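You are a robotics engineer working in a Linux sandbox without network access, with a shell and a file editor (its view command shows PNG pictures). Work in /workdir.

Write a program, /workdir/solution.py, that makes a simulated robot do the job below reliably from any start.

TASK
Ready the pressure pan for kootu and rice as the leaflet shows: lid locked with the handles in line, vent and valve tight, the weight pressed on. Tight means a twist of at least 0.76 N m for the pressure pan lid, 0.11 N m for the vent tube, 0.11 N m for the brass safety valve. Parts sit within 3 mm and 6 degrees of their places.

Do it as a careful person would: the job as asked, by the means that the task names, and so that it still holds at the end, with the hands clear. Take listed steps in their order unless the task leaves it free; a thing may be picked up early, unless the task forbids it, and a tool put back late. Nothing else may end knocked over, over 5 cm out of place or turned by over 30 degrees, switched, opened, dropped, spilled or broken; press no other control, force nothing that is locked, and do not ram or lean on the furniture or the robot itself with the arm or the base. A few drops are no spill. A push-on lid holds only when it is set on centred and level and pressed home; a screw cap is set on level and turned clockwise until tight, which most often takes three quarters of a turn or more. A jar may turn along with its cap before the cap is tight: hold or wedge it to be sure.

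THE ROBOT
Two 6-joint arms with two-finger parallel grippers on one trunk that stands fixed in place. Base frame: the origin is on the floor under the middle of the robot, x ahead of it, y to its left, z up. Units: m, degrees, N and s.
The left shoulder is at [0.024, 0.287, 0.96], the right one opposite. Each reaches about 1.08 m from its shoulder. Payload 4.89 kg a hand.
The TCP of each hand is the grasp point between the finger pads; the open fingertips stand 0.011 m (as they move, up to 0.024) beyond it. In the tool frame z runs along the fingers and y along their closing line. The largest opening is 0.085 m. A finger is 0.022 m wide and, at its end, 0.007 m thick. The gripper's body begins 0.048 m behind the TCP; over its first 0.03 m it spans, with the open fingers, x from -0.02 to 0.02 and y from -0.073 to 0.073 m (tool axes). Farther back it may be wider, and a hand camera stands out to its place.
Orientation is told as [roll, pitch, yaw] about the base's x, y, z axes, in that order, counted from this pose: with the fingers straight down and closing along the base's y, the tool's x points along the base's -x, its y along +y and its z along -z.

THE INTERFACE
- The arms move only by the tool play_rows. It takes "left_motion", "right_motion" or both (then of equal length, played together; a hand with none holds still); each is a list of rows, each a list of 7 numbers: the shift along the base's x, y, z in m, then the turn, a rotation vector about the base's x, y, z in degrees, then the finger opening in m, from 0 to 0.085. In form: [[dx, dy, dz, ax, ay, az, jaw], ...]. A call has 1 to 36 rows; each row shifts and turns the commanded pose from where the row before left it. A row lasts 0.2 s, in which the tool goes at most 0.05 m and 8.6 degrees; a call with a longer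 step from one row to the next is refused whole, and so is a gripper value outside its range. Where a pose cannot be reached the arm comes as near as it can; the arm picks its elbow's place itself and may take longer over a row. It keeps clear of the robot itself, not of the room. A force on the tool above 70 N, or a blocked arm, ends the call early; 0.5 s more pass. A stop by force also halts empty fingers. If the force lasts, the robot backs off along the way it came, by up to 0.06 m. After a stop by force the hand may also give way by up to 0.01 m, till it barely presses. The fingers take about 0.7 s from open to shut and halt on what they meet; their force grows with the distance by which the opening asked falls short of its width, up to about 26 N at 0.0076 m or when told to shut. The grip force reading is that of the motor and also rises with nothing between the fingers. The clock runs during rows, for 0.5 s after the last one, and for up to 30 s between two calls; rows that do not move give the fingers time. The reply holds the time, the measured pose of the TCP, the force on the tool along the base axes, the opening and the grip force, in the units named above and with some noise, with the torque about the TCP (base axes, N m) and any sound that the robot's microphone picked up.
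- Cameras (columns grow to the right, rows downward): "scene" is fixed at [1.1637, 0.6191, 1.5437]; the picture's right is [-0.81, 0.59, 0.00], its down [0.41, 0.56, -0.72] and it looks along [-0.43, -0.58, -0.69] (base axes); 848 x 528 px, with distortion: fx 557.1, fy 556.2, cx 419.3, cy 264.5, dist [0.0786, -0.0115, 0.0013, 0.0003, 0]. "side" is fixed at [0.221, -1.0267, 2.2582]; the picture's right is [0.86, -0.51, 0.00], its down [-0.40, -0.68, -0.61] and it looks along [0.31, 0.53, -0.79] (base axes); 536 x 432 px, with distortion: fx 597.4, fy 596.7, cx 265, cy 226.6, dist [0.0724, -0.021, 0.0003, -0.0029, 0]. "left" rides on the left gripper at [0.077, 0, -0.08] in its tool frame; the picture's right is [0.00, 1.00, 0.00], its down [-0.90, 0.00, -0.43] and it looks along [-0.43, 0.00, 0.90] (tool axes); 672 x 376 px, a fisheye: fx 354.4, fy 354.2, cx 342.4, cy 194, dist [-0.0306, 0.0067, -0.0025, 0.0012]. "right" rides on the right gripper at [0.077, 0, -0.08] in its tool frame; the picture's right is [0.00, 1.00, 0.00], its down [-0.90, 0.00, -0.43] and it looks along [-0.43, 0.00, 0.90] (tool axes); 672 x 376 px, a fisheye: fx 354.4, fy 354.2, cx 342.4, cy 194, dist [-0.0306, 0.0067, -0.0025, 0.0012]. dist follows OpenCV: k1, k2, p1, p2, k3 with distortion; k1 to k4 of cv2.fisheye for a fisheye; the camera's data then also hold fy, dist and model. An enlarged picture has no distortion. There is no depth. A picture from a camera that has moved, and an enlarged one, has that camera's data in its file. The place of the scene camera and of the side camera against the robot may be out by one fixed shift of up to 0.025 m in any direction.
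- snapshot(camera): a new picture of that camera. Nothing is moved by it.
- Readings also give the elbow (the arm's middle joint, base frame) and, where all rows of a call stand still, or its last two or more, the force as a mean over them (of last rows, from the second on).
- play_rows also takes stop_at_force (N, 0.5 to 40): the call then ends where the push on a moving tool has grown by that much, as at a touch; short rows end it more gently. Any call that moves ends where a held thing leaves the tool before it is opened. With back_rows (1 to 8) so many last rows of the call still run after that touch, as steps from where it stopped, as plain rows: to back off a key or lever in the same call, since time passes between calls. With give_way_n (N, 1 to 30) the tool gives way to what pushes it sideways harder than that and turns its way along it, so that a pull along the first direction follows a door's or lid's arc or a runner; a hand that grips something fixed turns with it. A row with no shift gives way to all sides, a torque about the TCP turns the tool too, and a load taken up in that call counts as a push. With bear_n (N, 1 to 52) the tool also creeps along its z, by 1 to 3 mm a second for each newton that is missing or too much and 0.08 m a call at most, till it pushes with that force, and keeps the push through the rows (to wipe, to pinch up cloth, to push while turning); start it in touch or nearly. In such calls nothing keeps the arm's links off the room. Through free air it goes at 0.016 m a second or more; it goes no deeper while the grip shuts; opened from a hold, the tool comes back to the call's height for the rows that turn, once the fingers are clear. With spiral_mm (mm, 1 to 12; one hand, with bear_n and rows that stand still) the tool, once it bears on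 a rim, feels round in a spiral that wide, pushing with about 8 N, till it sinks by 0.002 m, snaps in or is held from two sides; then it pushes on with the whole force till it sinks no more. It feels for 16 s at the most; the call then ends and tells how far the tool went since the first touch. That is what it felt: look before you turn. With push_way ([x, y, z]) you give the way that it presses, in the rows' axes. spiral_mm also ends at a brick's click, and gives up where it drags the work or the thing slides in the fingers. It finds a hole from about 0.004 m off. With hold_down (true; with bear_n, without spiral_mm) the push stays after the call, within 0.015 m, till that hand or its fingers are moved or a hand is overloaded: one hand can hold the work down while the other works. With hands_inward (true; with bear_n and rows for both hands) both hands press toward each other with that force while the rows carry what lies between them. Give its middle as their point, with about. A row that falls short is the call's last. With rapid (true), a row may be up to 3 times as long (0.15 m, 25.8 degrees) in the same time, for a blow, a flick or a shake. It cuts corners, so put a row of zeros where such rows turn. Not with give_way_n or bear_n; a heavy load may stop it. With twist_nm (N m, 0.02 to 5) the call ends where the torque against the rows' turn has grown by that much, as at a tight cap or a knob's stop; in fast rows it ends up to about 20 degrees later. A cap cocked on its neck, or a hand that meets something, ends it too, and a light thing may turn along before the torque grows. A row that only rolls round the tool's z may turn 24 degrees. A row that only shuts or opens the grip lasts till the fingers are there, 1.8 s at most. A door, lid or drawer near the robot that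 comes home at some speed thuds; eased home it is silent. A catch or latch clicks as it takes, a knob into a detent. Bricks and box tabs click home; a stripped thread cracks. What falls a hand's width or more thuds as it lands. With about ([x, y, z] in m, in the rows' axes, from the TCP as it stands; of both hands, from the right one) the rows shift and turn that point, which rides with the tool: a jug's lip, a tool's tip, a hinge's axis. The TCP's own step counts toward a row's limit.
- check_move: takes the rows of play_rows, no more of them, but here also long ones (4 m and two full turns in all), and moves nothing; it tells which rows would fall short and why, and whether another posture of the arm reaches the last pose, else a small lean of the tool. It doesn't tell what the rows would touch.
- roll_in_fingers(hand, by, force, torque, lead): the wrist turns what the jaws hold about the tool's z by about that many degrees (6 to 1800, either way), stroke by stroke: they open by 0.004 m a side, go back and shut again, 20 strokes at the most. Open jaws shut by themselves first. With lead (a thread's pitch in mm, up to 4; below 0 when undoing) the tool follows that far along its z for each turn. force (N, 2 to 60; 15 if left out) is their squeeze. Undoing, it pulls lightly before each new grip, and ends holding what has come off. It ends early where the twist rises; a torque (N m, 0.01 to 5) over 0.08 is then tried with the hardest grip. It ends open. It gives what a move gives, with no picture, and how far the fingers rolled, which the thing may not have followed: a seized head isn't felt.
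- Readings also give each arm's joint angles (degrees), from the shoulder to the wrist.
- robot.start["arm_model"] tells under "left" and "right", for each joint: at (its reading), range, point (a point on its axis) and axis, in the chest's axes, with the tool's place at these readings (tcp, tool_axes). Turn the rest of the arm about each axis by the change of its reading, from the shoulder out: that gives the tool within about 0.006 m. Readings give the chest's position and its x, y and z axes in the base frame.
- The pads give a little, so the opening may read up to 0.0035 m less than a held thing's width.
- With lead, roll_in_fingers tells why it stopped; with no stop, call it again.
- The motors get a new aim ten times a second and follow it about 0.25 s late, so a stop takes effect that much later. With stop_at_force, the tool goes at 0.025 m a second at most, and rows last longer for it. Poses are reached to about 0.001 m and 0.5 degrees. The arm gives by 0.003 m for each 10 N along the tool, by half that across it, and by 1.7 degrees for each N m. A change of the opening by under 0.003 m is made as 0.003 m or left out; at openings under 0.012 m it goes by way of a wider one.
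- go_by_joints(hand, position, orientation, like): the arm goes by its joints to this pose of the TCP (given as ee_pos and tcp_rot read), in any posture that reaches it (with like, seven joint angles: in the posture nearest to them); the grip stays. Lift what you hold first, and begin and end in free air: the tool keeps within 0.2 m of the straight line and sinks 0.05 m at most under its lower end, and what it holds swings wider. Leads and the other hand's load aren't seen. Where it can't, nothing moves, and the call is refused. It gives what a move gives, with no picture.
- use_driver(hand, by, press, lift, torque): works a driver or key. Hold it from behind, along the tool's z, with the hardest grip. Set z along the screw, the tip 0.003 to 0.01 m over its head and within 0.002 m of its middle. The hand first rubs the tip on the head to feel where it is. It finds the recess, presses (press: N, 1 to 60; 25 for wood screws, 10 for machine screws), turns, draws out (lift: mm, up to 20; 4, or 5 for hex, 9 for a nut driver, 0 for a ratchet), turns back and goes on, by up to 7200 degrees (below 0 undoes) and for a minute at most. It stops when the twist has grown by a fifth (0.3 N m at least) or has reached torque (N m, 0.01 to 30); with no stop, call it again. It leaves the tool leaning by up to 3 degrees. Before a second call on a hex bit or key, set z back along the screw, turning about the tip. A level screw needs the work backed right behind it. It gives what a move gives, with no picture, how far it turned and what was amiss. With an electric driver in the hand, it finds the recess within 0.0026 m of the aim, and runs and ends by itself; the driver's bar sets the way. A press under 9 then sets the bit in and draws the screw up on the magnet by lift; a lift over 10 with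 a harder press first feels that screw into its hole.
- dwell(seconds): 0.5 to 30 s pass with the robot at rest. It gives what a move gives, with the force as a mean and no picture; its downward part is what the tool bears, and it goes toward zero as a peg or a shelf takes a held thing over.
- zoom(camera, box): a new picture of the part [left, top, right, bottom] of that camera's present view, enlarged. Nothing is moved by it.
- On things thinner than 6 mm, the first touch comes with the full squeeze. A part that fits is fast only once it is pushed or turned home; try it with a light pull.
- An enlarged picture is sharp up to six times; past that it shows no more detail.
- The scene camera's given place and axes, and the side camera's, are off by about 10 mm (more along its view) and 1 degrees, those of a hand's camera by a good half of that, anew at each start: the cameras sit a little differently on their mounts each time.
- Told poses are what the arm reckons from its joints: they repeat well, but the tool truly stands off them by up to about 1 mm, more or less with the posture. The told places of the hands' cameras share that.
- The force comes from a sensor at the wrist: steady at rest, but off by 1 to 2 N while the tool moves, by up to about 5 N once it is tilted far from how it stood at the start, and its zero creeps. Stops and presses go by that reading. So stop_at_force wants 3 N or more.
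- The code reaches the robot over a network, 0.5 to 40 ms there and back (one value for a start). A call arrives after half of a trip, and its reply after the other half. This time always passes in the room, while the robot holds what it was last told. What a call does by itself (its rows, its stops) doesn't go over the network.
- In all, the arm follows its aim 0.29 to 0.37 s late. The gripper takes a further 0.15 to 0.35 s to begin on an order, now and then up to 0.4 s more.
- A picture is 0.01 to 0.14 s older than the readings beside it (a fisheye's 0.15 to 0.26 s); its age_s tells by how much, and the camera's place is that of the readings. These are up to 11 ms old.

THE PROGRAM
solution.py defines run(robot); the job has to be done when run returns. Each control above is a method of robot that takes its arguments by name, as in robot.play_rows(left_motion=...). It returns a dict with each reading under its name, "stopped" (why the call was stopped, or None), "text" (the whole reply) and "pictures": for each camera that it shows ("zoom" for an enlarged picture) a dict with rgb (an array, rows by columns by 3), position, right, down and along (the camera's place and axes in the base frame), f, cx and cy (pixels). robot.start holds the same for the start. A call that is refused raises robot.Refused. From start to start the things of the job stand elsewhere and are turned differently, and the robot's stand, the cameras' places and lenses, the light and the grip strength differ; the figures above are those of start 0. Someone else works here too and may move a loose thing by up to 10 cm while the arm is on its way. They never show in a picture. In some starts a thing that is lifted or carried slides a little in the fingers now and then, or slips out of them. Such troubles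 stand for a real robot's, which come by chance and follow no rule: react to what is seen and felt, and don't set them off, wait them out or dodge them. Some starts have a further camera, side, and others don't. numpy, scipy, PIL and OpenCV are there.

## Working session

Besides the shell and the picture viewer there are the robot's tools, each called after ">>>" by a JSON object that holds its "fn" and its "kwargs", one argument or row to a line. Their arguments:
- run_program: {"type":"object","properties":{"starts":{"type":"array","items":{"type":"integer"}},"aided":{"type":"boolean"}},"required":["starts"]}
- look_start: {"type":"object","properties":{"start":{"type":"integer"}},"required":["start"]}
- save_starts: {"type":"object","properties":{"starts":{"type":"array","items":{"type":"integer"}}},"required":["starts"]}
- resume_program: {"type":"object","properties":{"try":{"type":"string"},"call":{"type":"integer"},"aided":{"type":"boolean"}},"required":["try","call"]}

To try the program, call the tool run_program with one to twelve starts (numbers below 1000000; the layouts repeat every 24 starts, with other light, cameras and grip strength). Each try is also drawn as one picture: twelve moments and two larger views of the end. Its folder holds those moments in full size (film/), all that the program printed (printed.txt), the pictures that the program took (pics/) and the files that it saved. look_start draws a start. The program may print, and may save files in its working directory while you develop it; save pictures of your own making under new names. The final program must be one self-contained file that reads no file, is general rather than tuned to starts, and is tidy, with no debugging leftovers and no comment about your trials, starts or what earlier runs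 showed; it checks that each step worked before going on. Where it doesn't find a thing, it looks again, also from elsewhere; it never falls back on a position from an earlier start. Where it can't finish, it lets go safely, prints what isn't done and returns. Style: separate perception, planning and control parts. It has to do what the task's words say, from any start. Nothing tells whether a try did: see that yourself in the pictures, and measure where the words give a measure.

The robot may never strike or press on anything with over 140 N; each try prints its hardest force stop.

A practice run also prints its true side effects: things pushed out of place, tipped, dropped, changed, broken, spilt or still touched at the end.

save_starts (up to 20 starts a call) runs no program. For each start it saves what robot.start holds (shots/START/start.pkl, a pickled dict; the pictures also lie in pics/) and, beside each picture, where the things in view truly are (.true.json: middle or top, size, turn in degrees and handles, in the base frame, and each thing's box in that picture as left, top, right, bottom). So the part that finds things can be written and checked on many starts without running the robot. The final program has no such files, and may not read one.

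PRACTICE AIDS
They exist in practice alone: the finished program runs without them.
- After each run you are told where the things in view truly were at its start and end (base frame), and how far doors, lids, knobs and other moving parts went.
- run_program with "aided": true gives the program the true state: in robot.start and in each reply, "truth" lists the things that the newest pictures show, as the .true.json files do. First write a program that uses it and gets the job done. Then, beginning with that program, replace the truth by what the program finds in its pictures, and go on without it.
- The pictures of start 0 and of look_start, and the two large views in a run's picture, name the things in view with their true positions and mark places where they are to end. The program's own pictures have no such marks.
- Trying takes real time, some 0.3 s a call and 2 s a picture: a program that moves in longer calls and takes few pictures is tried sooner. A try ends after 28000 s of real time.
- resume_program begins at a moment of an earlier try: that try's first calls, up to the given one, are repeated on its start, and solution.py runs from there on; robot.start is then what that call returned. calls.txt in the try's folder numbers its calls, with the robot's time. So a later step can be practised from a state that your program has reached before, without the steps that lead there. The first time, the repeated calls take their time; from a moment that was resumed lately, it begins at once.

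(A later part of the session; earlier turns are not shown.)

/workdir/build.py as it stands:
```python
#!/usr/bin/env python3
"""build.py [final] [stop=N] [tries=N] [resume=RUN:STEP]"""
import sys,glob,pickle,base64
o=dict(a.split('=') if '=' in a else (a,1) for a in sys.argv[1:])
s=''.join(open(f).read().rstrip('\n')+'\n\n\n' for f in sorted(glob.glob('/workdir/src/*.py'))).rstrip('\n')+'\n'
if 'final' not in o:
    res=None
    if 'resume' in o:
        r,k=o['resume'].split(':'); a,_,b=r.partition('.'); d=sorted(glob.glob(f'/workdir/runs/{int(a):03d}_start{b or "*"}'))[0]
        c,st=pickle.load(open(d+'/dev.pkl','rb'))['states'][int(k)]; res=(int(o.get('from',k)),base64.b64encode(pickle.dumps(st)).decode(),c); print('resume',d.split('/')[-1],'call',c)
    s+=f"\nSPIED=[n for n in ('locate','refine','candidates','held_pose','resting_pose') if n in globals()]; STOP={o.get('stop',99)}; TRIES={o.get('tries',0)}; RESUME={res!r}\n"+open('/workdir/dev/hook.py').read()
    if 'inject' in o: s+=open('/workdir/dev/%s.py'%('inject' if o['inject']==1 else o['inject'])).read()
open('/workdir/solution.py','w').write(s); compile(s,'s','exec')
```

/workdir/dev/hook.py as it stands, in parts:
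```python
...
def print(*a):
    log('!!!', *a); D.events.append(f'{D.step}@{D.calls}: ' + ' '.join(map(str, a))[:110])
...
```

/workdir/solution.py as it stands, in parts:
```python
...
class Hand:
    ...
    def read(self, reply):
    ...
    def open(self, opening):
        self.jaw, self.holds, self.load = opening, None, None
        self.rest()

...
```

```bash
cd /workdir && cat src/1_geometry.py src/3_perception.py
```

```text
"""Ready the pressure pan as its leaflet shows.

The trivet, the rice pan, the cabbage pan and the cover go in; the lid is set on and turned home;
then come the red washer, the vent tube, the black washer, the safety valve and the weight.

Parts of this file: geometry, the shapes of the things, perception, planning, control, the job.
Units: m, degrees, N, s.
"""
from collections import Counter
from contextlib import suppress
from functools import cached_property

import cv2
import numpy as np
from scipy.optimize import least_squares
from scipy.spatial.transform import Rotation


class Trouble(Exception):
    """A step did not come out as it should."""


class Slip(Trouble):
    """A held thing has left the fingers at that pose."""

    def __init__(self, shape, pose):
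        super().__init__(f"the {shape.name} slipped out of the fingers")
        self.shape, self.pose = shape, pose


# ======================================================================================
# Geometry
# ======================================================================================

UP = np.array([0.0, 0.0, 1.0])
FINGERS_DOWN = np.diag([-1.0, 1.0, -1.0])


def vec(*values):
    return np.array(values, float)


def norm(v):
    return np.linalg.norm(v, axis=-1)


def unit(v):
    return v / (np.linalg.norm(v, axis=-1, keepdims=True) + 1e-12)


def turn(rotation_vector):
    return Rotation.from_rotvec(rotation_vector, degrees=True).as_matrix()


def turn_vector(matrix):
    return Rotation.from_matrix(matrix).as_rotvec(degrees=True)


def turn_z(angle):
    return turn([0, 0, angle])


def wrap(angle, period=360.0):
    return (angle + period / 2) % period - period / 2


def swing(direction):
    """The rotation vector of the least turn that takes UP to a direction."""
    axis = np.cross(UP, direction)
    return unit(axis) * np.degrees(np.arctan2(norm(axis), direction[2]))


class Pose:
    """A place p and axes R (as columns)."""

    def __init__(self, p, R=None):
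        self.p = np.array(p, float)
        self.R = np.eye(3) if R is None else R

    def __matmul__(self, other):
        if isinstance(other, Pose):
            return Pose(self.p + self.R @ other.p, self.R @ other.R)
        return self.p + np.asarray(other, float) @ self.R.T

    def inverse(self):
        return Pose(-self.R.T @ self.p, self.R.T)

    def shifted(self, shift):
        return Pose(self.p + shift, self.R)

    def raised(self, height):
        return self.shifted(UP * height)

    def at_height(self, z):
        return self.raised(z - self.p[2])

    def turned(self, matrix, about):
        return Pose(about + matrix @ (self.p - about), matrix @ self.R)

    @property
    def yaw(self):
        level = turn(-swing(self.R[:, 2])) @ self.R
        return np.degrees(np.arctan2(level[1, 0], level[0, 0]))

    @property
    def tilt(self):
        return norm(swing(self.R[:, 2]))


def level_pose(p, yaw=0.0):
    return Pose(p, turn_z(yaw))


def hand_pose(p, yaw=0.0, slant=0.0):
    """A tool pose with the fingers down, then slanted forward and turned about the vertical."""
    return Pose(p, turn_z(yaw) @ turn([0, -slant, 0]) @ FINGERS_DOWN)


def apart(a, b):
    """The level distance between two poses."""
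    return norm((a.p - b.p)[:2])


def fingertip(opening):
    """How far the fingertips stand beyond the TCP; they swing on links of 57.5 mm."""
    return np.sqrt(0.0575 ** 2 - (opening / 2 - 0.0057) ** 2) - 0.0334


def grid(*axes):
    return np.stack(np.meshgrid(*axes, indexing="ij"), -1).reshape(-1, len(axes))


def span(half, step):
    count = int(round(half / step))
    return np.arange(-count, count + 1) * step


# ======================================================================================
# Perception: shapes are found by their colours and edges, then fitted to the edges
# ======================================================================================

def ramp(value, low, high):
    return np.clip((value - low) / (high - low), 0.0, 1.0)


def told_pose(picture):
    axes = np.column_stack([picture["right"], picture["down"], picture["along"]])
    return Pose(picture["position"], Rotation.from_matrix(axes).as_matrix())


def to_pixels(picture, points):
    """Where points given in a hand camera's own axes lie in its picture."""
    flat = points[..., :2] / np.maximum(points[..., 2:], 1e-4)
    if picture.get("model") == "fisheye":
        radius = norm(flat)[..., None] + 1e-9
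        angle = np.arctan(radius)
        flat = flat * angle * np.polyval([*picture["dist"][::-1], 1.0], angle ** 2) / radius
    return flat * [picture["f"], picture.get("fy", picture["f"])] + [picture["cx"], picture["cy"]]


def meets_box(origin, rays, low, high):
    """Which of the stretches from origin to origin + ray pass through a box."""
    rays = np.where(np.abs(rays) < 1e-9, 1e-9, rays)
    a, b = (low - origin) / rays, (high - origin) / rays
    enter, leave = np.minimum(a, b).max(-1), np.maximum(a, b).min(-1)
    return (enter < leave) & (enter < 1) & (leave > 0)


class View:
    """A picture from a hand camera, with the camera's corrected pose and what blocks its sight."""

    DIRECTIONS = 8

    def __init__(self, picture, correction, tool, opening):
        self.picture, self.tool, self.opening = picture, tool, opening
        self.camera = told_pose(picture) @ correction
        self.size = vec(*picture["rgb"].shape[1::-1])
        self.blocked = np.zeros(picture["rgb"].shape[:2], np.uint8)

    def project(self, points):
        return to_pixels(self.picture, (points - self.camera.p) @ self.camera.R)

    def pixel_size(self, point):
        return norm(point - self.camera.p) / self.picture["f"]

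    def block(self, shape, pose):
        """Leave out of later fits the part of the picture that a thing covers."""
        rims = np.vstack([circlet(shape.radius + 0.0007, z, 24) for z in (0, shape.height)])
        pixels = np.clip(self.project(pose @ rims), -5000, 5000).astype(np.int32)
        cv2.fillConvexPoly(self.blocked, cv2.convexHull(pixels), 1)

    def inside(self, pixels):
        return ((pixels > 3) & (pixels < self.size - 4)).all(-1)

    def nearest(self, image, pixels):
        index = np.clip(np.rint(pixels), 0, self.size - 1).astype(int)
        return image[index[..., 1], index[..., 0]]

    def shows(self, points):
        """Which points lie in the picture and are hidden neither by the hand nor by its load."""
        pixels = self.project(points)
        seen = self.inside(pixels) & (self.nearest(self.blocked, pixels) == 0)
        eye = self.tool.inverse() @ self.camera.p
        rays = (points - self.camera.p) @ self.tool.R
        tip, half = fingertip(self.opening), self.opening / 2
        for side in (vec(1, 1, 1), vec(1, -1, 1)):
            for low, high in (((-0.0118, half - 0.0005, -0.05), (0.0118, half + 0.014, tip + 0.001)),
                              ((-0.02, half, -0.05), (0.02, half + 0.032, tip - 0.037)),
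                              ((-0.02, 0, -0.1), (0.02, 0.075, tip - 0.052))):
                seen &= ~meets_box(eye, rays, side * low, side * high)
        return seen

    @cached_property
    def colours(self):
        """For each colour, how surely each pixel has it."""
        rgb = cv2.GaussianBlur(self.picture["rgb"].astype(np.float32), (0, 0), 1.0)
        r, g, b = np.moveaxis(rgb, -1, 0)
        redness, yellowness = (r - g) / (r + g + 12), (g - b) / (g + b + 12)
        plain = ramp(redness, -0.17, -0.07)
        grey = plain * ramp(redness, 0.17, 0.10) * ramp(yellowness, 0.22, 0.13)
        brightness = rgb.max(-1)
        around = cv2.blur(brightness, (int(0.16 * self.picture["f"]),) * 2)
        return {"plain": plain, "grey": grey, "teal": (1 - plain) * ramp(yellowness, 0.3, 0.15),
                "black": grey * ramp(brightness, 115, 75), "spot": ramp(brightness / (around + 1), 0.75, 0.55),
                "steel": grey * ramp(brightness, 55, 90), "red": ramp(redness, 0.17, 0.30),
                "brass": ramp(yellowness, 0.12, 0.28) * ramp(redness, -0.02, 0.03)
                * ramp(redness, 0.28, 0.2),
                "green": ramp(yellowness, 0.1, 0.2) * ramp(redness, 0.06, 0.02),
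                "wood": ramp(redness, 0.04, 0.07) * ramp(yellowness, 0.10, 0.15)}

    def colour_match(self, patches, places, rotation):
        """How well a shape's coloured points match the picture at each of many places."""
        match = np.ones(len(places))
        for colour, points in patches:
            pixels = self.project(places[:, None] + points @ rotation.T)
            value = self.nearest(self.colours[colour.split()[-1]], pixels)
            value = 1 - value if colour.startswith("not") else value
            known = self.inside(pixels)
            if len(places) < 200:
                known = self.shows(places[:, None] + points @ rotation.T)
            match *= ((value * known).sum(1) + 0.3) / (known.sum(1) + 0.6)
        return match

    def brightness(self, points):
        return np.median(self.nearest(self.picture["rgb"], self.project(points)).max(-1))

    @cached_property
    def gradients(self):
        """The colour gradient's tensor at each pixel, and the strength of a faint true edge."""
        rgb = cv2.GaussianBlur(self.picture["rgb"].astype(np.float32), (0, 0), 0.9)
        gx, gy = (cv2.Scharr(rgb, cv2.CV_32F, *order) / 32 for order in ((1, 0), (0, 1)))
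        tensor = np.dstack([(gx * gx).sum(-1), (gx * gy).sum(-1), (gy * gy).sum(-1)])
        grain = np.sqrt(np.percentile(tensor[::4, ::4, 0] + tensor[::4, ::4, 2], 30))
        return tensor, 2.0 + 1.5 * grain

    def across(self, tensor, nx, ny):
        """The strength of an edge with that normal, in faint edges."""
        xx, xy, yy = tensor[..., 0], tensor[..., 1], tensor[..., 2]
        normal = xx * nx * nx + 2 * xy * nx * ny + yy * ny * ny
        return np.sqrt(np.maximum(normal - 3 * (xx + yy - normal), 0)) / self.gradients[1]

    @cached_property
    def edge_maps(self):
        angles = np.arange(self.DIRECTIONS, dtype=np.float32) * np.pi / self.DIRECTIONS
        strengths = [self.across(self.gradients[0], np.cos(a), np.sin(a)) for a in angles]
        return np.dstack([s / (s + 2) for s in strengths]).astype(np.float32)

    def normals(self, points, tangents):
        along = unit(self.project(points + 1e-4 * tangents) - self.project(points))
        return along[..., ::-1] * [1, -1]

    def edge_match(self, maps, points, tangents):
        """The mean edge strength under each row of points."""
        pixels, normals = self.project(points), self.normals(points, tangents)
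        angle = np.arctan2(normals[..., 1], normals[..., 0])
        direction = np.rint(angle * self.DIRECTIONS / np.pi).astype(int) % self.DIRECTIONS
        index = np.clip(np.rint(pixels), 0, self.size - 1).astype(int)
        return (maps[index[..., 1], index[..., 0], direction] * self.inside(pixels)).mean(-1)

    def soft_edge_maps(self, blur):
        return cv2.GaussianBlur(self.edge_maps, (0, 0), max(0.6, blur))

    def outline(self, shape, pose):
        """The shape's edge points that this picture shows, and their tangents."""
        points, tangents = shape.samples(pose.inverse() @ self.camera.p)
        points, tangents = pose @ points, tangents @ pose.R.T
        seen = self.shows(points)
        return points[seen], tangents[seen], seen.mean()

    def edge_offsets(self, points, tangents, reach):
        """For each point: its normal, the way to the edge near it (pixels), that edge's strength."""
        normals = self.normals(points, tangents)
        steps = span(2.5 * reach + 1, 0.5)
        probe = (self.project(points)[:, None] + steps[:, None] * normals[:, None]).astype(np.float32)
        tensor = cv2.remap(self.gradients[0], probe[..., 0], probe[..., 1], cv2.INTER_LINEAR)
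        strength = self.across(tensor, normals[:, :1], normals[:, 1:])
        before, here, after = strength[:, :-4], strength[:, 2:-2], strength[:, 4:]
        peak = (here >= strength[:, 1:-3]) & (here >= strength[:, 3:-1])
        merit = peak * here / (here + 3) * np.exp(-0.5 * (steps[2:-2] / reach) ** 2)
        best = np.arange(len(points)), merit.argmax(1)
        bend = np.minimum(before[best] - 2 * here[best] + after[best], -1e-3)
        fine = np.clip(0.5 * (before[best] - after[best]) / bend, -0.6, 0.6)
        return normals, steps[2:-2][best[1]] + fine, here[best] * peak[best]


class Fit:
    """A shape's pose as fitted, with the share of its edges and colours that the pictures bear out."""

    def __init__(self, shape, pose, views):
        self.pose, hits, shown = pose, [np.zeros(1)], []
        for view in views:
            points, tangents, share = view.outline(shape, pose)
            shown.append(share)
            if len(points):
                slack = 0.9 + 0.00012 / view.pixel_size(pose.p)
                _, offsets, strength = view.edge_offsets(points, tangents, slack)
                hits.append((np.abs(offsets) < slack) * ramp(strength, 0.5, 1.3))
        self.edges = np.concatenate(hits).mean() * ramp(max(shown), 0.1, 0.3)
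        self.colours = max(view.colour_match(shape.colours + shape.marks, pose.p[None], pose.R)[0]
                           for view in views)
        self.merit = self.edges * np.sqrt(self.colours)
        self.good = self.edges > 0.38
        self.sure = self.edges * ramp(max(shown), 0.2, 0.5) > 0.44 and self.colours > 0.3


# How far a fit may stray from its guess: shifts along x, y, z and turns about them
RESTING = (0.01, 0.01, 0.0003, 0.1, 0.1, 10)
UPRIGHT = (0.01, 0.01, 0.003, 0.2, 0.2, 10)
LOOSE = (0.01, 0.01, 0.006, 6, 6, 10)
ASKEW = (0.02, 0.02, 0.012, 1, 1, 10)         # while the camera's place on its mount is not known


def refine(views, shape, pose, freedom=RESTING, first_reach=3.0, frame=None):
    """Move a shape from a near guess onto the edges in the views."""
    frame = frame or Pose(pose @ shape.pivot)
    spread = vec(*freedom[:5], freedom[5] if shape.period else 0.01)
    guess, pivot, state = frame.inverse() @ pose, frame.p, np.zeros(6)
    for reach in np.geomspace(first_reach, 1.0, 7):
        stiffness, pull = np.diag(spread ** -2), -state / spread ** 2
        for view in views:
            points, tangents, _ = view.outline(shape, pose)
            if len(points) < 8:
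                continue
            normals, offsets, strength = view.edge_offsets(points, tangents, reach)
            pixels = view.project(points)
            slope = np.stack([((view.project(points + 1e-5 * axis) - pixels) * normals).sum(1) / 1e-5
                              for axis in frame.R.T], 1)
            levers = frame.inverse() @ points - state[:3]
            jacobian = np.hstack([slope, np.radians(np.cross(levers, slope))])
            noise = 0.3 + 0.00005 / view.pixel_size(pivot)
            weight = strength ** 2 / (strength ** 2 + 1) / (1 + (offsets / (0.7 * reach)) ** 2) ** 2
            weight *= min(1.0, 30 / len(points)) / noise ** 2
            stiffness += jacobian.T @ (jacobian * weight[:, None])
            pull += jacobian.T @ (weight * offsets)
        state = state + np.linalg.solve(stiffness, pull)
        pose = frame @ Pose(state[:3], turn(state[3:])) @ guess
    return Fit(shape, pose, views)


def best_apart(places, scores, distance, count):
    """The indices of the best scores whose places lie apart."""
    scores, chosen = scores.copy(), []
    while len(chosen) < count and scores.max() > 0:
        chosen.append(scores.argmax())
        scores[norm(places - places[chosen[-1]]) < distance] = 0
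    return chosen


def locate(view, shape, guess, within=0.008, yaw_within=0.0, freedom=RESTING, heights=(0.0,), lean=0.0):
    """Find a shape near a guessed pose; with lean, also propped up on one side by up to that angle."""
    pixel = view.pixel_size(guess @ shape.pivot)
    step = max(1.5 * pixel, within / (8 if lean else 12))
    maps = view.soft_edge_maps(0.45 * step / pixel)
    shifts = grid(span(within, step), span(within, step), heights)
    yaw_step = min(8.0, np.degrees(1.5 * step / shape.radius))
    turns = grid(span(lean, 4), span(lean, 4), span(min(yaw_within, shape.period / 2), yaw_step))
    poses, tried, scores = [], [], []
    for angles in turns[norm(turns[:, :2]) <= 1.15 * lean]:
        pose = (guess @ level_pose([0, 0, 0], angles[2])).turned(turn(angles * [1, 1, 0]), guess @ shape.pivot)
        pose = pose.raised(shape.radius * np.radians(norm(angles[:2])))
        points, tangents, _ = view.outline(shape, pose)
        if len(points) < 8:
            continue
        every = len(points) // 110 + 1
        edges = view.edge_match(maps, points[::every] + shifts[:, None], tangents[::every])
        colours = view.colour_match(shape.colours + shape.marks, pose.p + shifts, pose.R)
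        poses.append(pose)
        tried.append(np.c_[shifts, np.tile(angles * [step / 3, step / 3, step / yaw_step], (len(shifts), 1))])
        scores.append(edges * (0.15 + colours))
    if not poses:
        return Fit(shape, guess, [view])
    tried = np.vstack(tried)
    starts = best_apart(tried, np.concatenate(scores), 2.5 * step, 2 + len(heights) + int(lean))
    return max((refine([view], shape, poses[k // len(shifts)].shifted(tried[k, :3]), freedom,
                       max(2.5, step / pixel)) for k in starts), key=lambda fit: fit.merit)


def resting_pose(view, shape, guess):
    """Find a loose thing near a guess: level on its stand, a tray or the table, or leaning on a rim."""
    levels = np.unique(np.minimum([shape.rest_z, TRAY_Z, TABLE_Z], shape.rest_z))
    level = locate(view, shape, guess, 0.018, 30 if shape.small else 6, RESTING, levels - guess.p[2])
    if level.edges > 0.6 or shape.small or shape is PAN:
        return level
    leaning = locate(view, shape, guess.at_height(TABLE_Z), 0.016, 6, LOOSE, (0.0, 0.004), lean=8)
    leaning = locate(view, shape, leaning.pose, 0.002, 180 if shape is TRIVET else 3, LOOSE)
    return leaning if leaning.edges > level.edges + 0.12 else level


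def leaning_pose(views, shape, pose):
    """Fit a thing seen from two sides; it is taken to lean only where that fits clearly better."""
    pivot = pose @ shape.pivot
    reach = 0.003 / views[0].pixel_size(pivot)
    level = refine(views, shape, pose, UPRIGHT, reach / 2)
    leaning = max((refine(views, shape, pose.turned(turn(lean), pivot), LOOSE, reach)
                   for lean in circlet(6, 0)), key=lambda fit: fit.edges)
    return (leaning if leaning.edges > level.edges + 0.08 else level).pose


def held_pose(view, shape, guess, pinch, sag):
    """Find a held thing. It may sag by some degrees, and may have slid or swung between the pads."""
    pixel = view.pixel_size(pinch.p)
    maps, reach = view.soft_edge_maps(0.0004 / pixel), max(2.5, 0.0006 / pixel)

    def best_fit(swings, slides, freedom, count):
        tried, scores, shifts = [guess], [np.full(1, 1e-6)], slides @ pinch.R.T
        for angles in grid(span(sag, 1.5), swings, [0]):
            pose = guess.turned(turn(pinch.R @ angles), pinch.p)
            points, tangents, _ = view.outline(shape, pose)
            if len(points) >= 8:
                every = len(points) // 110 + 1
                scores.append(view.edge_match(maps, points[::every] + shifts[:, None], tangents[::every]))
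                tried += [pose.shifted(shift) for shift in shifts]
        places = np.array([np.r_[pose.p, 0.02 * pose.R[:, 2]] for pose in tried])
        return max((refine([view], shape, tried[k], freedom, reach, pinch)
                    for k in best_apart(places, np.concatenate(scores), 0.0015, count)),
                   key=lambda fit: fit.edges - 8 * norm(fit.pose.p - guess.p))

    give, play = 0.05 + sag / 3, 0.0001 if shape.small else 0.001
    kept = best_fit([0], grid(span(0.001, 0.0005), [0], span(play, 0.001)),
                    (0.0007, 0.0005, play, give, give, give), 3)
    if kept.edges > 0.7:
        return kept
    slid = best_fit(span(24, 6 if shape.height + shape.radius < 0.03 else 2),
                    grid(span(0.008, 0.0008), [0], np.arange(-0.004, 0.013, 0.0016)),
                    (0.0015, 0.0005, 0.002, give, 2, give), 5)
    return slid if slid.edges > kept.edges + 0.2 else kept


def candidates(view, shape, z, count=3):
    """The likeliest level poses of a shape that rests at height z anywhere in a wide view."""
    step = 0.0025 if shape.small else 0.004
    ahead = view.camera.R[:, 2]
    middle = view.camera.p + ahead * (z - view.camera.p[2]) / min(ahead[2], -0.3)
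    places = grid(middle[0] + span(0.27, step), middle[1] + span(0.36, step), [z])
    places = places[view.shows(places + shape.pivot)]
    if not len(places):
        return []
    colours = view.colour_match(shape.colours, places, np.eye(3))
    likely = np.argsort(-colours)[:600 if shape.small else 9000]
    places, scores = places[likely], colours[likely]
    if not shape.small:
        points, tangents = shape.samples(UP, round_only=True)
        maps = view.soft_edge_maps(0.45 * step / view.pixel_size(middle))
        scores = scores * view.edge_match(maps, places[:, None] + points[::3], tangents[::3])
    fits = [locate(view, shape, Pose(places[k]), step, 180, UPRIGHT)
            for k in best_apart(places, scores, min(0.03, 1.5 * shape.radius), count)]
    return sorted(fits, key=lambda fit: -fit.merit)


def turned_by_marks(view, shape, pose):
    """The pose, turned about its axis to where the view shows the shape's marks, if it does."""
    options = [pose @ level_pose([0, 0, 0], angle) for angle in range(0, 360, 2)]
    points = np.vstack([points for _, points in shape.marks])
    match = np.array([view.colour_match(shape.marks, one.p[None], one.R)[0] * view.shows(one @ points).mean()
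                      for one in options])
    return options[sum(np.roll(match, k) for k in (-1, 0, 1)).argmax()] if match.max() > 0.6 else pose


def calibrate(sightings, shape):
    """The camera's true pose against its told one, from views of one resting thing.

    Gives the correction, the thing's pose and the misfit of the worst view (m).
    """
    matches = []
    for view, fit in sightings:
        points, tangents, _ = view.outline(shape, fit.pose)
        normals, offsets, strength = view.edge_offsets(points, tangents, 1.2)
        sure = (strength > 1) & (np.abs(offsets) < 2)
        pixels = view.project(points) + normals * offsets[:, None]
        matches.append((view, told_pose(view.picture), fit.pose.inverse() @ points[sure],
                        pixels[sure], normals[sure] * view.pixel_size(fit.pose.p)))
    first = sightings[0][1].pose

    def unpack(x):
        return (Pose(x[:3], turn(x[3:6])),
                level_pose(first.at_height(shape.rest_z).p + x[6:9], first.yaw + x[9]))

    def misfits(x):
        correction, pose = unpack(x)
        return [((to_pixels(view.picture, (told @ correction).inverse() @ (pose @ points)) - pixels)
                 * normals).sum(1) for view, told, points, pixels, normals in matches]

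    spread = vec(*[0.006] * 3, *[0.7] * 3, 0.02, 0.02, 0.0005, 3 if shape.period else 0.01)
    solved = least_squares(lambda x: np.concatenate(
        [m / (1e-4 * np.sqrt(len(m) / 6)) for m in misfits(x * spread)] + [x]), np.zeros(10))
    worst = max(np.sqrt(np.mean(m ** 2)) for m in misfits(solved.x * spread))
    return (*unpack(solved.x * spread), worst)


def table_map(view, places):
    """For places at the table's height: whether the view shows them, shows wood, shows a tray."""
    pixels, seen = view.project(places), view.shows(places)
    return (seen, seen & (view.nearest(view.colours["wood"], pixels) > 0.5),
            seen & (view.nearest(view.colours["teal"], pixels) > 0.5))
```

```bash
cd /workdir && cat dev/hook.py | head -120; ./build.py final; python3 -m pyflakes solution.py 2>&1 | head; awk 'length>112' solution.py | head; python3 - <<'EOF'
import ast,re
s=open('/workdir/solution.py').read(); t=ast.parse(s)
names=set()
for n in ast.walk(t):
    if isinstance(n,(ast.FunctionDef,ast.ClassDef)): names.add(n.name)
for n in t.body:
    if isinstance(n,ast.Assign):
        for x in ast.walk(n.targets[0]):
            if isinstance(x,ast.Name): names.add(x.id)
    if isinstance(n,(ast.Import,ast.ImportFrom)):
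        for a in n.names: names.add(a.asname or a.name)
for n in ast.walk(t):
    if isinstance(n,ast.Attribute) and isinstance(n.ctx,ast.Store): names.add(n.attr)
print([n for n in names if len(re.findall(r'\b'+n+r'\b',s))<2])
EOF
```

```text
# ---------------------------------------------------------------- DEV HOOK
import pickle, time, sys, base64, traceback
np.set_printoptions(precision=1, suppress=True, linewidth=220)
NAMES = {'pressure pan': PAN, 'lifting trivet': TRIVET, 'rice pan': RICE, 'cabbage pan': CABBAGE, 'flat pan cover': COVER,
         'pressure pan lid': LID, 'red washer': RED_WASHER, 'black washer': BLACK_WASHER, 'vent tube': VENT,
         'brass safety valve': VALVE, 'small whistle weight': WEIGHT}
SHAPES = {k: v for k, v in list(globals().items()) if isinstance(v, Shape)}
KEY = {v: k for k, v in SHAPES.items()}
class D:
    calls = 0; pics = 0; truth = {}; fits = []; depth = 0; states = {}; lines = []; clock = 0; events = []
def log(*a):
    D.lines.append(f'[{D.calls} {D.clock:.0f}s] ' + ' '.join(str(x) for x in a))
def true_pose(shape):
    t = D.truth.get(shape)
    if not t: return None
    z = t['foot_top_z'][0] if t.get('tilt', 0) < 1 else t['centre'][2] - shape.height / 2
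    return level_pose(vec(*t['centre'][:2], z) - turn_z(t['yaw']) @ vec({PAN: .0666, LID: .0645}.get(shape, 0), 0, 0), t['yaw'])
class Spy:
    def __init__(s, robot):
        s.robot = robot; s.start = robot.start; s.Refused = robot.Refused; s.note(robot.start)
    def note(s, r):
        D.clock = r.get('clock', D.clock); out = []
        for t in r.get('truth') or []:
            sh = NAMES.get(t['name'])
            if sh:
                o = D.truth.get(sh); D.truth[sh] = t
                if o and (o['centre'] != t['centre'] or o['yaw'] != t['yaw'] or o.get('tilt') != t.get('tilt')):
                    out.append(f"{KEY[sh]}{true_pose(sh).p * 1000} y{t['yaw']:.0f} t{t.get('tilt')}")
        return ' '.join(out)
    def __getattr__(s, name):
        def f(**k):
            r = getattr(s.robot, name)(**k); D.calls += 1; moved = s.note(r)
            if name in ('zoom', 'snapshot'):
                D.pics += 1
                for key, p in r['pictures'].items(): p['file'] = '%03d_%s' % (D.pics, key)
                if moved: log('   ', moved)
                return r
            h = k.get('hand') or ('left' if 'left_motion' in k else 'right')
            if h + '_ee_pos' not in r: return r
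            ex = {a[:40]: str(v)[:150] for a, v in r.items() if not a.startswith(('stopped in', 'left_', 'right_', 'chest', 'text', 'clock', 'truth', 'pictures', 'arm_model', 'left joints', 'right joints')) and v is not None}
            if 'as was asked' in ex.get('stopped', ''): ex['stopped'] = 'touch'
            fr = sys._getframe(); st = []
            while fr:
                st.append(fr.f_code.co_name); fr = fr.f_back
            st = [x for x in st if x not in ('f', 'call', 'play', 'rest', 'feel')][:2]
            opts = {a: v for a, v in k.items() if 'motion' not in a and a not in ('about', 'hand')}
            log(h[0].upper(), '<'.join(st), opts or '', np.array(r[h + '_ee_pos']) * 1000, np.array(r[h + '_tcp_rot']), 'w%.1f' % (r[h + '_grip_width'] * 1000),
                'F', np.array(r.get(h + '_mean force', r[h + '_force'])), 'T', r[h + '_wrist_torque'], ex or '', '=>' if moved else '', moved)
            return r
        return f
def spy_fit(fn, kind):
    def g(views, shape, guess, *a, **k):
        D.depth += 1; t0 = time.time()
        try: fit = fn(views, shape, guess, *a, **k)
        finally: D.depth -= 1
        if D.depth == 0:
            vs = views if isinstance(views, list) else [views]
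            for f in (fit[:2] if isinstance(fit, list) else [fit]):
                t = true_pose(shape)
                g0 = guess if isinstance(guess, Pose) else f.pose
                D.fits.append(dict(kind=kind, shape=KEY[shape], guess=(g0.p, g0.R), args=[x for x in a if not isinstance(x, Pose)], pose=(f.pose.p, f.pose.R), truth=t and (t.p, t.R), e=f.edges, c=f.colours,
                                   who=sys._getframe(1).f_code.co_name,
                                   views=[dict(pic={q: w for q, w in v.picture.items() if q != 'rgb'}, camera=(v.camera.p, v.camera.R), tool=(v.tool.p, v.tool.R), opening=v.opening,
                                               blocked=np.packbits(v.blocked)) for v in vs]))
                log(f'   #{len(D.fits) - 1} {kind} {KEY[shape]}', vs[-1].picture.get('file'), f.pose.p * 1000, 'y%.1f t%.1f e%.2f c%.2f' % (f.pose.yaw, f.pose.tilt, f.edges, f.colours),
                    'dg', (f.pose.p - g0.p) * 1000, ('err %s %.1f' % ((f.pose.p - t.p) * 1000, wrap(f.pose.yaw - t.yaw, shape.period or 1e-9))) if t else '', '%.1fs' % (time.time() - t0))
        return fit
    return g
for _n in SPIED:
    globals()[_n] = spy_fit(globals()[_n], _n)
_lp = leaning_pose
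def leaning_pose(v, s, p):
    D.depth += 1; r = _lp(v, s, p); D.depth -= 1; log('   LEAN', KEY[s], r.p * 1000, swing(r.R[:, 2])); return r
_cal = calibrate
def calibrate(*a):
    r = _cal(*a); log('   CAL', r[0].p * 1000, np.round(turn_vector(r[0].R), 2).tolist(), r[1].p * 1000, 'misfit %.2f' % (r[2] * 1000)); return r
def freeze(x):
    if isinstance(x, Shape): return ('S', KEY[x])
    if isinstance(x, Pose): return ('P', x.p, x.R)
    if isinstance(x, Counter): return ('C', [(freeze(k), v) for k, v in x.items()])
    if isinstance(x, dict): return ('D', [(freeze(k), freeze(v)) for k, v in x.items()])
    if isinstance(x, set): return ('T', [freeze(v) for v in x])
    return ('V', x)
def thaw(x):
    return {'S': lambda: SHAPES[x[1]], 'P': lambda: Pose(x[1], x[2]), 'D': lambda: {thaw(k): thaw(v) for k, v in x[1]},
            'C': lambda: Counter({thaw(k): v for k, v in x[1]}), 'T': lambda: {thaw(v) for v in x[1]}, 'V': lambda: x[1]}[x[0]]()
_attempt, _steps, _run, _print = Job.attempt, Job.steps, run, print
def print(*a):
    log('!!!', *a); D.events.append(f'{D.step}@{D.calls}: ' + ' '.join(map(str, a))[:110])
class Enough(Exception): pass
def attempt(self, *a, **k):
    D.step += 1
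    D.states[D.step] = (D.calls, [{k: freeze(v) for k, v in vars(o).items() if k not in ('robot', 'left', 'right', 'lens', 'mount')} for o in (self, self.left, self.right)])
    if D.step >= STOP: raise Enough()
    log('==== STEP', D.step, _steps(self)[D.step][0]); return _attempt(self, *a, **({'tries': TRIES} if TRIES else {}))
def steps(self):
    D.step = -1
    if RESUME:
        for o, st in zip((self, self.left, self.right), pickle.loads(base64.b64decode(RESUME[1]))):
            vars(o).update({k: thaw(v) for k, v in st.items()})
        D.step = RESUME[0] - 1
        return _steps(self)[RESUME[0]:]
    return _steps(self)
Job.attempt, Job.steps = attempt, steps
def run(robot):
    t0 = time.time()
    if RESUME: D.calls = RESUME[2]
    try: _run(Spy(robot))
    except Enough: pass
    except Exception: log(traceback.format_exc()); D.events.append(traceback.format_exc()[-700:])
    open('log.txt', 'w').write('\n'.join(D.lines) + '\n'); pickle.dump(dict(fits=D.fits, states=D.states), open('dev.pkl', 'wb'))
    _print('\n'.join(D.events[-8:]), f'| calls {D.calls} pics {D.pics} {time.time() - t0:.0f}s')
python3.13: No module named pyflakes
['run', '__matmul__']
```

```bash
cd /workdir && ./build.py final && rm -rf src_030 && cp -r src src_030 && cp solution.py tmp/final_030.py
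```

```text
(no output)
```

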